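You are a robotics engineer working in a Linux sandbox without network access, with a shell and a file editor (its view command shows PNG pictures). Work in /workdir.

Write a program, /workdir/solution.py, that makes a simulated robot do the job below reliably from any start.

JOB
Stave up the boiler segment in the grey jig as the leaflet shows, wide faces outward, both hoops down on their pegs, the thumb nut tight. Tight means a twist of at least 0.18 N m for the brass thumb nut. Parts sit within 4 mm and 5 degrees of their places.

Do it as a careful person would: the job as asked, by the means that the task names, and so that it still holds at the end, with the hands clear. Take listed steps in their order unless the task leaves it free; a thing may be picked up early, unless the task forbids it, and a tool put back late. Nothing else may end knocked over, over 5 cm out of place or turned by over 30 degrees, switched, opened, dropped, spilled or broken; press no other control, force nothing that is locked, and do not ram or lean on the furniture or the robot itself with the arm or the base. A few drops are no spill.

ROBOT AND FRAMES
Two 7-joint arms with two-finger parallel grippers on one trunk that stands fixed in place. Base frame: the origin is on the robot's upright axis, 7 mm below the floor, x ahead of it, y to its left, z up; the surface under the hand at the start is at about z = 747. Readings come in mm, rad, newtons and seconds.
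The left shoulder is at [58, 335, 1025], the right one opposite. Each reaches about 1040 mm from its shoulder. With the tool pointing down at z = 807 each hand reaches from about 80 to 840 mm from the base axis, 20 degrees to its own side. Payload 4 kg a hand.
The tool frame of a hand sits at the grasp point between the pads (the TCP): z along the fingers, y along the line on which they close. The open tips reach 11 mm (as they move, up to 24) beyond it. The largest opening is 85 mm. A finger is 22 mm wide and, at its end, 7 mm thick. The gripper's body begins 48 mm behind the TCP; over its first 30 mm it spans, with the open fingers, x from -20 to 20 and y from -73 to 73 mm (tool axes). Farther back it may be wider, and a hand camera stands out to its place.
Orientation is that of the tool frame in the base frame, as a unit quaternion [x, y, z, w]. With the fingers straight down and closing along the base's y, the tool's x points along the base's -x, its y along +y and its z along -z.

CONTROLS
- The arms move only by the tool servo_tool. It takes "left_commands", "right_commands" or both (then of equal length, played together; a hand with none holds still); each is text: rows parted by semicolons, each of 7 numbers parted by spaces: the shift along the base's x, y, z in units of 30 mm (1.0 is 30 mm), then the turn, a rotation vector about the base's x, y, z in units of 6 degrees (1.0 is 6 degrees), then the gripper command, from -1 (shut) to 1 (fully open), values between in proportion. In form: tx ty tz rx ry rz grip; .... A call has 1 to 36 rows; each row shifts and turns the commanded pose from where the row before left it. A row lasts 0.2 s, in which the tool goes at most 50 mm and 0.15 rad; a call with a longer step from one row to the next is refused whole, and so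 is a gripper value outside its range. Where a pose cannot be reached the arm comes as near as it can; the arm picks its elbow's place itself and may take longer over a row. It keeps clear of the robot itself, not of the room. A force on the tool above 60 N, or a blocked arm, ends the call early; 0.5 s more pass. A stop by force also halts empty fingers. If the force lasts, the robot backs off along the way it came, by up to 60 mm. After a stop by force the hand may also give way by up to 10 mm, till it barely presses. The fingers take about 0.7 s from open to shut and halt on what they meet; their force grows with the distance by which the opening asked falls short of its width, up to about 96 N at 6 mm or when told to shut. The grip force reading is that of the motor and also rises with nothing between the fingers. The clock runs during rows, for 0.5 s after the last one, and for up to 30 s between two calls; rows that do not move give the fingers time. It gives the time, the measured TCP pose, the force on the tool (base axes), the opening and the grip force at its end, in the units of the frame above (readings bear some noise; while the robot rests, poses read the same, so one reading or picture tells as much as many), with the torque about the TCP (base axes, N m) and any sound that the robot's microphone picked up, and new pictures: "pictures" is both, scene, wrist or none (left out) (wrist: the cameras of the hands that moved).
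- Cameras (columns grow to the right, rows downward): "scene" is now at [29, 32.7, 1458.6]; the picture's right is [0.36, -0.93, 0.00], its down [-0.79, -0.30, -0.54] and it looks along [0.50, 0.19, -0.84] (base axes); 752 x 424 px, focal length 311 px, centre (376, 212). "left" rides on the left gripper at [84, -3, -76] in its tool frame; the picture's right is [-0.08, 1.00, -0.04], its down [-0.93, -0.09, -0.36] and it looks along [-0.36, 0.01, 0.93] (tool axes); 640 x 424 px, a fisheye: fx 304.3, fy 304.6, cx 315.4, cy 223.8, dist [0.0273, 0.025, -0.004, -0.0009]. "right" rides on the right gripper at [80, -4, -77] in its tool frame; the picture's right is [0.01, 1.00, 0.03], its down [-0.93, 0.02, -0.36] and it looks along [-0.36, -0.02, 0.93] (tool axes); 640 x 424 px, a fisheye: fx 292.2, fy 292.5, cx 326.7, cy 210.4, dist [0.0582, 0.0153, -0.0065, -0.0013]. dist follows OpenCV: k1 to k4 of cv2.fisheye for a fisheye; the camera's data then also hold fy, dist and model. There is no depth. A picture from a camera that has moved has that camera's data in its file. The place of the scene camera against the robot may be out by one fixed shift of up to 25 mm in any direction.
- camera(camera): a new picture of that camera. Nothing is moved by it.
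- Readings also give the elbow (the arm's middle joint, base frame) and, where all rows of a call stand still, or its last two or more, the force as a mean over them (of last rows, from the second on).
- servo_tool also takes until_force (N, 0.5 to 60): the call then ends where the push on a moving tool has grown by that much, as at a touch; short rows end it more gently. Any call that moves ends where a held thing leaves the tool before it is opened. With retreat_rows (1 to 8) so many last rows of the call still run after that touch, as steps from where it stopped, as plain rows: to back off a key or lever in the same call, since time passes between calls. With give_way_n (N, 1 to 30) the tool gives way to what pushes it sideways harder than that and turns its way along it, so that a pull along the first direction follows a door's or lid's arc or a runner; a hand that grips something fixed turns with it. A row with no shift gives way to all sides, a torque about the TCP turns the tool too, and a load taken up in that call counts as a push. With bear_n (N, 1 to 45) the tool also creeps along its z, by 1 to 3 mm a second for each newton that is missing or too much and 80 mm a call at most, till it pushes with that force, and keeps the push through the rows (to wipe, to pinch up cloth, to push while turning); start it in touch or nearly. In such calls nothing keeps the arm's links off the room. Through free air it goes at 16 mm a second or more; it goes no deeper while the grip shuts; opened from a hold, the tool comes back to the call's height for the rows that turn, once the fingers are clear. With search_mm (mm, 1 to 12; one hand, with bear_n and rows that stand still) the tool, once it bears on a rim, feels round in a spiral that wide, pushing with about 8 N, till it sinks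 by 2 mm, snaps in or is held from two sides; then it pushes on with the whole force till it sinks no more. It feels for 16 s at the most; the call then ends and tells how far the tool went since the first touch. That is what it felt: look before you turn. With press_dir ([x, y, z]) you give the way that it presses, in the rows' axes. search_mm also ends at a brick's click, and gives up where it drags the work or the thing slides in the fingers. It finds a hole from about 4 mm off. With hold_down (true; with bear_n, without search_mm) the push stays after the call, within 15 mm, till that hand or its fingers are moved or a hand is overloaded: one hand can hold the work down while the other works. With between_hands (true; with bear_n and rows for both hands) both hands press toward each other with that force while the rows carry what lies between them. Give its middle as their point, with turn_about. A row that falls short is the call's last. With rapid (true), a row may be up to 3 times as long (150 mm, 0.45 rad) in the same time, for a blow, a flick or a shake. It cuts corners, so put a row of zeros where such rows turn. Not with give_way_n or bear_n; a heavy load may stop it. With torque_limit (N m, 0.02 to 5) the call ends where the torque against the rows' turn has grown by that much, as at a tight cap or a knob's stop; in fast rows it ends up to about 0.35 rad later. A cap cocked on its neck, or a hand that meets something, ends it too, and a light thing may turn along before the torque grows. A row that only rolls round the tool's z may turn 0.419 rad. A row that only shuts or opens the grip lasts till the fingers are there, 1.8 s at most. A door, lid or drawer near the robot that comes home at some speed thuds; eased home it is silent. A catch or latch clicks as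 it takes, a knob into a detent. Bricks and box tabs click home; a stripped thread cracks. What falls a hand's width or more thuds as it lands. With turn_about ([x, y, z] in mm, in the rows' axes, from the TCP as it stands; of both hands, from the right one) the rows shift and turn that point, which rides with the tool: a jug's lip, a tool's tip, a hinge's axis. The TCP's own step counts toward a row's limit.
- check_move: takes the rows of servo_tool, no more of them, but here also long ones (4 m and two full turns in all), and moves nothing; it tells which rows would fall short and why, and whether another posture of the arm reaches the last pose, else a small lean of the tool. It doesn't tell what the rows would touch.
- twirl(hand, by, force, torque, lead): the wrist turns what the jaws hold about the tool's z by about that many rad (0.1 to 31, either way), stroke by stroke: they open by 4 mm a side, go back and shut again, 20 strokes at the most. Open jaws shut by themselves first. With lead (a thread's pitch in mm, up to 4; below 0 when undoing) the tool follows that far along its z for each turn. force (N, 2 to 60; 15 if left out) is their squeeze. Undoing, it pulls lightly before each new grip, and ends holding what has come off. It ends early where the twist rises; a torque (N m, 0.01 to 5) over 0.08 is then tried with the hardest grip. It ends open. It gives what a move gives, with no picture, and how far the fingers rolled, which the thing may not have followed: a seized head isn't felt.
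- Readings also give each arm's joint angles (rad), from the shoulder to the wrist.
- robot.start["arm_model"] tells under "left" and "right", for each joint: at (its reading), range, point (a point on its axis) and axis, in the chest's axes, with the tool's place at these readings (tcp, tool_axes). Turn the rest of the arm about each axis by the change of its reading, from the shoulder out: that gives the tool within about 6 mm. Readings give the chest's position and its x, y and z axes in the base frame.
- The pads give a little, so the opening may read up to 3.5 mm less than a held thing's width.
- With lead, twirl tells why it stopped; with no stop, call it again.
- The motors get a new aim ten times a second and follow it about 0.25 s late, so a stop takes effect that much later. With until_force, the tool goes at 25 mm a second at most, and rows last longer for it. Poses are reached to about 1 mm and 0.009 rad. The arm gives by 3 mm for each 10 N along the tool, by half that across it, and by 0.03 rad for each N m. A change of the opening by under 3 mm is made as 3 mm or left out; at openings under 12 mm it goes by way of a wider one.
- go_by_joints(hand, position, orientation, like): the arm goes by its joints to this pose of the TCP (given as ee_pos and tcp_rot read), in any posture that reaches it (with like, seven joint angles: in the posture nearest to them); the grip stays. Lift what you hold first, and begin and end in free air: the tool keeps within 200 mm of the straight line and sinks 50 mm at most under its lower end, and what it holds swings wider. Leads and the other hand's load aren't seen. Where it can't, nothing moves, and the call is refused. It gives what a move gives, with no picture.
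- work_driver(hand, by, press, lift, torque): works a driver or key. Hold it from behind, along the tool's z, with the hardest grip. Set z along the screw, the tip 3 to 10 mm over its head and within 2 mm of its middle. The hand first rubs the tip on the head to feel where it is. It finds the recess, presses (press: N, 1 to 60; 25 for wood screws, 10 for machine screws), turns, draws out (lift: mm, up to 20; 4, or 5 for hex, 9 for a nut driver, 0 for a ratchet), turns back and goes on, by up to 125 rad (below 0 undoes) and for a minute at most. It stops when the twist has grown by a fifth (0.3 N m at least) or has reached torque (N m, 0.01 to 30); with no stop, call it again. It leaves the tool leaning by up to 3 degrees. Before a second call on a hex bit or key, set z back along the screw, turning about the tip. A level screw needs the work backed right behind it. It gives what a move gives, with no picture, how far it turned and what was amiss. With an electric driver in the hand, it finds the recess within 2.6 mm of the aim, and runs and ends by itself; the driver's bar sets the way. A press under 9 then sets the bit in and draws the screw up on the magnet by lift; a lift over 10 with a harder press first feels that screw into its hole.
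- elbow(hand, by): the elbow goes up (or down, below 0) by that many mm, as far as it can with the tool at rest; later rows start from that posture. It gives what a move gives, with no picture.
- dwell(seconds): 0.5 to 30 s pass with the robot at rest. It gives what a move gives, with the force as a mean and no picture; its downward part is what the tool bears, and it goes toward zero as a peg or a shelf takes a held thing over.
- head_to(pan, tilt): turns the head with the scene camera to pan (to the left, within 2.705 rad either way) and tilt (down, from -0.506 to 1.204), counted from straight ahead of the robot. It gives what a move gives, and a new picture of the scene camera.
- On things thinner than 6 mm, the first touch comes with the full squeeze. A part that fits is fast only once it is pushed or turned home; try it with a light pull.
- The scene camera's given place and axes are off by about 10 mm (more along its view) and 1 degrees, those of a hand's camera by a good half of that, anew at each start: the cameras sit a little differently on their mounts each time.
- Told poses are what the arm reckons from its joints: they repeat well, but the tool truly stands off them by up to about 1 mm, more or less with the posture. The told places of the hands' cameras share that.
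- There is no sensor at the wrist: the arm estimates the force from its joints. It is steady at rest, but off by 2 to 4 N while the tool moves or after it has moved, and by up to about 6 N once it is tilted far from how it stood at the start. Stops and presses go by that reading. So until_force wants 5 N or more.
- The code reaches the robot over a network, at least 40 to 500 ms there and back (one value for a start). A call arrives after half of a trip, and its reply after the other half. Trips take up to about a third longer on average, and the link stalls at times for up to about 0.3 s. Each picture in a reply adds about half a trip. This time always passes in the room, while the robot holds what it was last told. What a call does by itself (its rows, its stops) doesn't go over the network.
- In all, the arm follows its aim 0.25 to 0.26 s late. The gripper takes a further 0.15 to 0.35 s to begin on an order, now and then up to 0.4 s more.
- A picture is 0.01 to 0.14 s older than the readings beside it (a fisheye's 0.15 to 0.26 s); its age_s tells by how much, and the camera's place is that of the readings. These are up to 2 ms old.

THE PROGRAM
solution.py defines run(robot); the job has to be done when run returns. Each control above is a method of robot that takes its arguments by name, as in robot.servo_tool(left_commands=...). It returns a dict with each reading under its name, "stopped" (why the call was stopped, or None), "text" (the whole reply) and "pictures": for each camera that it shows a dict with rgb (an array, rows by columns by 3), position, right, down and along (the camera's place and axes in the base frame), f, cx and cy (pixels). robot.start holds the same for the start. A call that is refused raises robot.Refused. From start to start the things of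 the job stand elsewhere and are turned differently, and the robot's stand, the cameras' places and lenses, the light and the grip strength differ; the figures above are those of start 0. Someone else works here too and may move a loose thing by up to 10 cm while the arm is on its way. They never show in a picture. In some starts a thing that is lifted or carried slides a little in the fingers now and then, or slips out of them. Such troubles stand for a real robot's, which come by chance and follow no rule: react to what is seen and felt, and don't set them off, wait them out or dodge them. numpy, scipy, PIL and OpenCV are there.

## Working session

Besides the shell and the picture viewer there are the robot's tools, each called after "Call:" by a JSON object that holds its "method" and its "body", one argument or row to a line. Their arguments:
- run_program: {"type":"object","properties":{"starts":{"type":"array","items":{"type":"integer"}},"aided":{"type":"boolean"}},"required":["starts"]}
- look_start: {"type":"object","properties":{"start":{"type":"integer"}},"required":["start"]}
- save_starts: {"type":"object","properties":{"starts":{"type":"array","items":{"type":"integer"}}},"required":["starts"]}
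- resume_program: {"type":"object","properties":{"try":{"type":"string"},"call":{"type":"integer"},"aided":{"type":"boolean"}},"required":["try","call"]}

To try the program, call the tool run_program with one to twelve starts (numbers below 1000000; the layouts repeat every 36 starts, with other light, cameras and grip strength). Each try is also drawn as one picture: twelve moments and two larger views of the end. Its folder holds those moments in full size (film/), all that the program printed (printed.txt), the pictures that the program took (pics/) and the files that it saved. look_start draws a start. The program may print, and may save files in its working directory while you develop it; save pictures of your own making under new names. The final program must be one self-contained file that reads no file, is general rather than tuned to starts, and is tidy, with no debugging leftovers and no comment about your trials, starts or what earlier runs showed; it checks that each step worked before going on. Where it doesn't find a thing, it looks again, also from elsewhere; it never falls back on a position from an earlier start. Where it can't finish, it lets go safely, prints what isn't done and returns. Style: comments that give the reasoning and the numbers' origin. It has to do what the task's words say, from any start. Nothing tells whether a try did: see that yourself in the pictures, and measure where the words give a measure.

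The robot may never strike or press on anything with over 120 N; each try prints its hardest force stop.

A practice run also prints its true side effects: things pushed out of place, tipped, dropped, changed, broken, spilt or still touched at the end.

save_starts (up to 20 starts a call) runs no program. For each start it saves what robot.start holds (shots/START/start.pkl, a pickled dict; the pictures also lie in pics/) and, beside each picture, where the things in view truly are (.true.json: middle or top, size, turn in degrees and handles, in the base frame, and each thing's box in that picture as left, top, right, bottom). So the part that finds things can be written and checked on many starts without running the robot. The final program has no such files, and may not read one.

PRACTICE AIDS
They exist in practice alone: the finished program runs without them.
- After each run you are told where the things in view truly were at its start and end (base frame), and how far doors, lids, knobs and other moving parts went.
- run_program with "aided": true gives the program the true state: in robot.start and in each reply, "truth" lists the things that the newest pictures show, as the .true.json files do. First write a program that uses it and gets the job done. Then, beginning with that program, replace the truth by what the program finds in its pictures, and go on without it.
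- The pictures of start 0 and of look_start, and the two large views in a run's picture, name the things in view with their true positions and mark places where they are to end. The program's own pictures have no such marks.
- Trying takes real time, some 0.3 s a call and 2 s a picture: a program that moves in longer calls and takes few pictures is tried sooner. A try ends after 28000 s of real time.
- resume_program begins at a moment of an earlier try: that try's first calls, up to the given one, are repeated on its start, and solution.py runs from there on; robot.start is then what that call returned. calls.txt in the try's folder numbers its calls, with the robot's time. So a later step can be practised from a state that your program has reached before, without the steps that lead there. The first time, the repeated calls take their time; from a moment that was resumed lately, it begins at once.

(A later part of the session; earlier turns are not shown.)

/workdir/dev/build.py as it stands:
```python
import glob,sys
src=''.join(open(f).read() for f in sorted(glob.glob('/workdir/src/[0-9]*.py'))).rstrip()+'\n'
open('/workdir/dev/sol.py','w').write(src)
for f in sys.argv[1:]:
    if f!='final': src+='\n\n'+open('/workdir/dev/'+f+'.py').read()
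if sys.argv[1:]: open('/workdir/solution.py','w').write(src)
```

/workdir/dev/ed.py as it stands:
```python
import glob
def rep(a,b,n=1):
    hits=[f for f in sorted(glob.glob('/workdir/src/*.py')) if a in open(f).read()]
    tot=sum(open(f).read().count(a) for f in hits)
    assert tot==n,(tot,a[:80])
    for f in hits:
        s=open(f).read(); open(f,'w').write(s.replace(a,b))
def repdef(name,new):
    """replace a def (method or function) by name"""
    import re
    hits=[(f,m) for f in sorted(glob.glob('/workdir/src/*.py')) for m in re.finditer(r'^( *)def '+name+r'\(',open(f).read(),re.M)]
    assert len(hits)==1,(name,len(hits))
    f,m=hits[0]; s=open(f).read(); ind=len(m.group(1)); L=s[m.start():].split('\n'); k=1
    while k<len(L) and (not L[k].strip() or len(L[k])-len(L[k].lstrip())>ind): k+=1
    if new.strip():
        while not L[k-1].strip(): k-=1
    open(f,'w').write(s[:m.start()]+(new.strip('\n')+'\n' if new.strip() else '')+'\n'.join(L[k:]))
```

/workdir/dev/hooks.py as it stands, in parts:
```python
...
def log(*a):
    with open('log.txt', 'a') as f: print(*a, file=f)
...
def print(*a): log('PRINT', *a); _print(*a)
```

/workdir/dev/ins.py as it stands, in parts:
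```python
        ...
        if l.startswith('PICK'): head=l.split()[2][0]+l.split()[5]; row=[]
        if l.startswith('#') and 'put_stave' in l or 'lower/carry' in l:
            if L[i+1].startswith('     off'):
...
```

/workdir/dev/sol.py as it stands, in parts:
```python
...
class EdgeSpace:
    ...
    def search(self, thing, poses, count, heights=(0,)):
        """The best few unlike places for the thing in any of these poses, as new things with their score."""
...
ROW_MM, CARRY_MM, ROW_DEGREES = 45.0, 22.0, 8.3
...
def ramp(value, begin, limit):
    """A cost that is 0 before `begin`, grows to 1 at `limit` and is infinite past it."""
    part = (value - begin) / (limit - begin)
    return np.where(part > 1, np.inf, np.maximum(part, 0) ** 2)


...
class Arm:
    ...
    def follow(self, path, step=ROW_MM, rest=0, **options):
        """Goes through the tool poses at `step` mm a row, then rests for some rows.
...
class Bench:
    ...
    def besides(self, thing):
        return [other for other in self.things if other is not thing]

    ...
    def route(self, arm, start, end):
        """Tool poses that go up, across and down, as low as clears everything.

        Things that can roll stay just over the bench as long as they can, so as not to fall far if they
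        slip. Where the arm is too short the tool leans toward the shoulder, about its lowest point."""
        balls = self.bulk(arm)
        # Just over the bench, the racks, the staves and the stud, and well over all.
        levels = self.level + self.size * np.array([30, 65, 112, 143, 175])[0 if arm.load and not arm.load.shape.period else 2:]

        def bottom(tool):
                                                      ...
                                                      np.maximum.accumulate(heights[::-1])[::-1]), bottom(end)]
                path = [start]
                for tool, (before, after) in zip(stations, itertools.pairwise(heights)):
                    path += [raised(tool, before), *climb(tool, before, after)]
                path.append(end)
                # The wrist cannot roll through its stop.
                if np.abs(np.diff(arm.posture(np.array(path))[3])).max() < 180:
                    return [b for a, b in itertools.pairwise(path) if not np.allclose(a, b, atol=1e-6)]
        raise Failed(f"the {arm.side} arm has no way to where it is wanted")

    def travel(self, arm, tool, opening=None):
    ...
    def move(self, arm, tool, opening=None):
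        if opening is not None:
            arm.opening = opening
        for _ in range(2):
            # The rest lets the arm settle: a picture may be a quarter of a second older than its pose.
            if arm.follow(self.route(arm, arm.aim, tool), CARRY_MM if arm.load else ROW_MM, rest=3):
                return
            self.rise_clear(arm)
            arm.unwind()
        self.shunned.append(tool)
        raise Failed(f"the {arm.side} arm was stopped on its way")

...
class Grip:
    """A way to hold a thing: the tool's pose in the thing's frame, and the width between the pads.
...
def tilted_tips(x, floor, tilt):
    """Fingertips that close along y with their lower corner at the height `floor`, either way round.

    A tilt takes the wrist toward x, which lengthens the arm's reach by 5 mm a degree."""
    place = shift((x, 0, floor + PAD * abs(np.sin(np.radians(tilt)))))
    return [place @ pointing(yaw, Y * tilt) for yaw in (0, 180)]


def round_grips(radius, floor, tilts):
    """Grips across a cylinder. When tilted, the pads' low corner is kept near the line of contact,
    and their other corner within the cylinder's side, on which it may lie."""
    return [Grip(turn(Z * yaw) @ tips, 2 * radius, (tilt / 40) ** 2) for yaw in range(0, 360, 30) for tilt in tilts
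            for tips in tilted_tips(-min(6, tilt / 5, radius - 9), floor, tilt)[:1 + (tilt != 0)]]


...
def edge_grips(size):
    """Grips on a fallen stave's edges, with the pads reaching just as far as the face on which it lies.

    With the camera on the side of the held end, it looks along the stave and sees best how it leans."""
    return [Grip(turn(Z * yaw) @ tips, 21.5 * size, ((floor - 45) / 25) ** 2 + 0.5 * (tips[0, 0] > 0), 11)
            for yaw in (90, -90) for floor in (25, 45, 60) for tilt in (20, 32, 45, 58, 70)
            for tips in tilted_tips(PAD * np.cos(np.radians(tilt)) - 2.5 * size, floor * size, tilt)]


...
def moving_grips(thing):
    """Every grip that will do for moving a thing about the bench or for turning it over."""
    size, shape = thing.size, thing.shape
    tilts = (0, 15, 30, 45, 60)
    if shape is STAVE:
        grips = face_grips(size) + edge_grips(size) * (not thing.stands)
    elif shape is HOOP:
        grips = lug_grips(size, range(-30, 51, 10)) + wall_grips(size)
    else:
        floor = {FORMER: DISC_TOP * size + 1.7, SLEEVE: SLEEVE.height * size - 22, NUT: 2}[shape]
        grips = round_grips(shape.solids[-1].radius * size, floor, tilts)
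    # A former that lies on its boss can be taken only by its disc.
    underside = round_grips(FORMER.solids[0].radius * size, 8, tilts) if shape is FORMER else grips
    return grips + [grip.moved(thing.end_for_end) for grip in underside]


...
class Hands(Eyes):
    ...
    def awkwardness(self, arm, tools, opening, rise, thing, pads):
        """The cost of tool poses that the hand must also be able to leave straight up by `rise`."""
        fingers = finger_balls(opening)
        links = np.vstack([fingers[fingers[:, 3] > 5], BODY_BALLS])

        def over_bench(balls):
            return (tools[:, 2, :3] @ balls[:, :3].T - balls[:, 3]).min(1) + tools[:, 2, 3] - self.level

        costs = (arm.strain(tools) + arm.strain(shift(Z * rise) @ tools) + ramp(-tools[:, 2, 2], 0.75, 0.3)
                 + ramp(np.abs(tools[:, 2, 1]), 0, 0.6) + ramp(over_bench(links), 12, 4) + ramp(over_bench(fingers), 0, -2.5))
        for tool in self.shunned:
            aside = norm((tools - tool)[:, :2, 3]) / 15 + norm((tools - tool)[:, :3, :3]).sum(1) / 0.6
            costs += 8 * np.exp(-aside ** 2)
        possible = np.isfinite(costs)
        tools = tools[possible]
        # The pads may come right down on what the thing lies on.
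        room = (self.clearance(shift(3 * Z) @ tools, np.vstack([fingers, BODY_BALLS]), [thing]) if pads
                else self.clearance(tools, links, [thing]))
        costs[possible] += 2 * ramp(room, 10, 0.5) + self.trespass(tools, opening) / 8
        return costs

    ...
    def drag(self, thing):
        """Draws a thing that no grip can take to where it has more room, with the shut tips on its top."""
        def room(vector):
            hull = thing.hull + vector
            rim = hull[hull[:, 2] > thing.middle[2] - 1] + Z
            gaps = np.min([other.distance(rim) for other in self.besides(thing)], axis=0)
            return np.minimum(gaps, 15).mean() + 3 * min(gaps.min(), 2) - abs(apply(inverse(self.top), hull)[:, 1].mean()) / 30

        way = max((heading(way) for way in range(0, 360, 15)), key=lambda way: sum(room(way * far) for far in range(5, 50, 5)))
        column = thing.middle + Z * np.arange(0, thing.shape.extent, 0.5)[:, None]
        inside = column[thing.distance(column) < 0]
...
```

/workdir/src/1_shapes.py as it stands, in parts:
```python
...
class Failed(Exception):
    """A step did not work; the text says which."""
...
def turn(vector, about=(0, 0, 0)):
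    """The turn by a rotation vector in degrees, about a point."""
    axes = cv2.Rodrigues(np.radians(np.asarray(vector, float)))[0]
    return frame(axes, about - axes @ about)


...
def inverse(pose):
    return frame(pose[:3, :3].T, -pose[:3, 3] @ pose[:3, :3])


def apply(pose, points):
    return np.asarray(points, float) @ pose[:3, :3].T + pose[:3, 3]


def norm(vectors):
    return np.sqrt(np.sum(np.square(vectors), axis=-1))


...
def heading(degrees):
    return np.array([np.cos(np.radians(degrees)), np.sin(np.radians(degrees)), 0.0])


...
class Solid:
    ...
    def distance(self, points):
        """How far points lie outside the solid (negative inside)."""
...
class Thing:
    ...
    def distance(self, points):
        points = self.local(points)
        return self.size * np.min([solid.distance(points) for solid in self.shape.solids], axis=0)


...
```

```bash
cd /workdir/dev; cat > /tmp/e.py <<'E'
from ed import *
repdef('round_grips','''
def round_grips(radius, floor, tilts, yaws=range(0, 360, 30)):
    """Grips across a cylinder. When tilted, the pads' low corner is kept near the line of contact,
    and their other corner within the cylinder's side, on which it may lie."""
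    return [Grip(turn(Z * yaw) @ tips, 2 * radius, min(tilt / 40, 1) ** 2) for yaw in yaws for tilt in tilts
            for tips in tilted_tips(-min(6, tilt / 5, radius - 9), floor, tilt)[:1 + (tilt != 0)]]
''')
rep("    tilts = (0, 15, 30, 45, 60)\n","    tilts, yaws = range(0, 46 if thing.stands else 91, 15), [*range(0, 360, 30), -14, 14, 166, 194]\n")
rep("grips = round_grips(shape.solids[-1].radius * size, floor, tilts)","grips = round_grips(shape.solids[-1].radius * size, floor, tilts, yaws)")
rep("radius * size, 8, tilts) if","radius * size, 8, tilts, yaws) if")
rep("(20, 32, 45, 58, 70)","(20, 32, 45, 58, 70, 88)")
rep("+ ramp(-tools[:, 2, 2], 0.75, 0.3)","+ 4 * ramp(-tools[:, 2, 2], 0.75, 0.3)")
rep('''        def room(vector):
            hull = thing.hull + vector
            rim = hull[hull[:, 2] > thing.middle[2] - 1] + Z
            gaps = np.min([other.distance(rim) for other in self.besides(thing)], axis=0)
            return np.minimum(gaps, 15).mean() + 3 * min(gaps.min(), 2) - abs(apply(inverse(self.top), hull)[:, 1].mean()) / 30

        way = max((heading(way) for way in range(0, 360, 15)), key=lambda way: sum(room(way * far) for far in range(5, 50, 5)))
''','''        def merit(vector):
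            rim, middle = thing.hull[thing.hull[:, 2] > thing.middle[2] - 1] + vector + Z, thing.middle + vector
            gaps = np.min([other.distance(rim) for other in self.besides(thing)], axis=0)
            # It is to keep away from the bench's edges and within easy reach.
            outside = np.maximum(np.abs(apply(inverse(self.top), middle)[:2]) - (240, 150), 0).sum()
            return np.minimum(gaps, 15).mean() + 3 * min(gaps.min(), 2) - (outside + max(norm(middle[:2]) - 680, 0)) / 5

        way = max(map(heading, range(0, 360, 15)), key=lambda way: sum(merit(way * far) for far in range(5, 50, 5)))
''')
E
python3 - < /tmp/e.py; python3 build.py; OMP_NUM_THREADS=1 OPENBLAS_NUM_THREADS=1 timeout 560 python3 -u t_fallplan.py 'range(72)' > /tmp/o1;  grep -c . /tmp/o1; grep "DRAG\|FAIL\|Try" /tmp/o1; head -5 /tmp/o1
```

```text
74
Trying again, since the right arm has no way to where it is wanted.
9 stL2* stL45* stL0 3s | DRAG DRAG slR30*(8) slL50 8s | thR33* thL0 0s | foL45*(5) foL50 3s
23 stR45* stR0 0s | DRAG slL33*(4) slL15 3s | thR30*(7) thL60* thR0 6s | foL30*(6) foL56 1s
Trying again, since the right arm has no way to where it is wanted.
39 stL45* stL0 0s | slR14*(4) slL45* slL0 1s | thR33*(5) DRAG DRAG DRAG DRAG FAIL a thumb nut could not [-133. -117.] 89s | foR15 0s
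41 stL45* stL0 0s | slR33* slL0 0s | thL33* thL0 0s | DRAG foL45* foL50 1s
55 stL20*(7) stL0 0s | slL33*(5) slL0 0s | thL33* thR0 0s | DRAG foR30*(7) foL50 4s
67 stR32* stR0 1s | slR30*(4) slR0 0s | DRAG thR30*(7) thR30* thR0 15s | foL0 0s
Trying again, since the right arm has no way to where it is wanted.
0 stR32* stR0 1s | slL15* slR50(4) slR15 2s | thR30*(7) thL30* thL0 7s | foR60*(11) foL50 2s
1 stR20*(6) stR45* stL0 2s | slR33*(5) slR15 0s | thR33*(4) thL0 0s | foR45*(6) foR50 3s
2 stR45* stR6 0s | slL33* slR15 0s | thL30*(4) thL0 0s | foL0 0s
3 stL32* stL6 0s | slL30*(5) slR45* slR0 1s | thL60*(7) thL60* thL0 7s | foR0 0s
```

```bash
cd /workdir/dev; cat > /tmp/e.py <<'E'
from ed import *
rep('''        raise Failed(f"the {arm.side} arm has no way to where it is wanted")
''','''        return None
''')
rep('"""Tool poses that go up, across and down, as low as clears everything.','"""Tool poses that go up, across and down, as low as clears everything; None if there is no such way.')
rep('''            if arm.follow(self.route(arm, arm.aim, tool), CARRY_MM if arm.load else ROW_MM, rest=3):
''','''            if path is not None and arm.follow(path, CARRY_MM if arm.load else ROW_MM, rest=3):
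''')
rep('''            # The rest lets the arm settle''','''            path = self.route(arm, arm.aim, tool)
            # The rest lets the arm settle''')
rep('arm was stopped on its way','arm does not get to where it is wanted')
E
python3 - < /tmp/e.py; python3 build.py hooks; python3 t_plan.py '(4,)'; python3 -c "
import sys; sys.path.insert(0,'/workdir'); import solution"
cat > sm.py <<'E'
"""compact summary of what is unusual: sm.py 013 [start] [all]"""
import sys,re,glob
ALLROWS='all' in sys.argv; A=[a for a in sys.argv if a!='all']
for f in sorted(glob.glob(f'/workdir/runs/{A[1]}_start{A[2] if A[2:] else "*"}/log.txt')):
    L=open(f).read().split('\n'); row=''; n=''; odd=False; T=[l.split()[1] for l in L if l[:1]=='#'][-1]; lows=[]
    print('==',f.split('/')[-2],T,'s',*[l[:10] for l in L if l.startswith('cpu')],*['ring%.2f'%min(eval(l[5:])) for l in L if l.startswith('RING')])
    def fl(v): return ','.join('%g'%x for x in v)
    def flush():
        global row,odd
        if row and (odd or ALLROWS): print(row)
        row='';odd=False
    for i,l in enumerate(L):
        w=l.split()
        if not w or w[0] in ('off','SURVEY','cpu','RING'): continue
        if l[0]=='#':
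            n=w[0]
            if 'lower/carry' in l and L[i+1].startswith('     off'):
                o=eval(L[i+1][8:]); row+=' low(%g,%g,%.1f)'%(o[0],o[1],o[2]-3); odd|=abs(o[2]-3)>2.5 and 'hoop' not in row
            elif 'feel_in' in l: row+=' FEEL'+(re.search(r'touch: (\[.*?\])',l) or [0,''])[1]; odd=True
            elif w[3]=='twirl': row+=' tw%s'%re.search(r'rolled: (\S+)',l)[1][:4]+'!'*('stopped' in l)
            elif 'stopped' in l or 'sound' in l or 'reach' in l: row+=' STOP(%s %s %s)'%(n,w[4],l[l.index(']',l.index(' j ['))+1:][:70].strip()); odd=True
        elif w[0]=='PICK':
            flush(); row=n+' '+w[1][:5]+' '+re.search(r'(left|right)',l)[1][0]+re.search(r'tilt (\d+)',l)[1]
            to=[float(x) for x in re.search(r'to \[(.*)\]',l)[1].split()]
            if abs(to[1])>60: row+=' RELAY(%s)'%fl(to); odd=True
        elif w[0]=='confirm':
            m=re.search(r'(\S+) (\[.*\])',l); v=eval(m[2]); row+=' c'+m[1]+('(%s)'%fl(v) if max(map(abs,v))>2.9 else ''); odd|=float(m[1])<.45 or max(map(abs,v))>3.5
        elif w[0]=='inhand':
            m=re.search(r'(\S+) (\S+) (\[.*\]) \| steady (\S+) slid (\S+) (\(.*?\))(?: true (\(.*\)) tilt (\S+)/(\S+))?',l); v=eval(m[3]); row+=' h%s/%s'%(m[4],m[5])+('(%s)'%fl(v) if max(map(abs,v))>1.7 else '')
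            odd|=max(map(abs,v))>2
            if m[7] and (max(map(abs,eval(m[7])))>2.2 or abs(min(float(m[8]),180-float(m[8]))-min(float(m[9]),180-float(m[9])))>1.5): row+=' TRUE%s %s/%s'%(fl(eval(m[7])),m[8],m[9]); odd=True
        elif w[0]=='PRESS':
            if w[1]=='short': z=[x[2] for x in eval(l[12:l.index(']]')+2])]; row+=' press(%s)'%fl(z); odd|=max(z)>2
        else:
            odd=True; flush(); print('  '+re.sub(r' +',' ',l)[:170])
    flush()
E
```

```text
4 foL30 slL15 R8 R16 R16 R24 R24 R16* R16 R24 R24 R24 R8 R8 R12 foR15 hoR0 hoR10 thR0 1997 9
```

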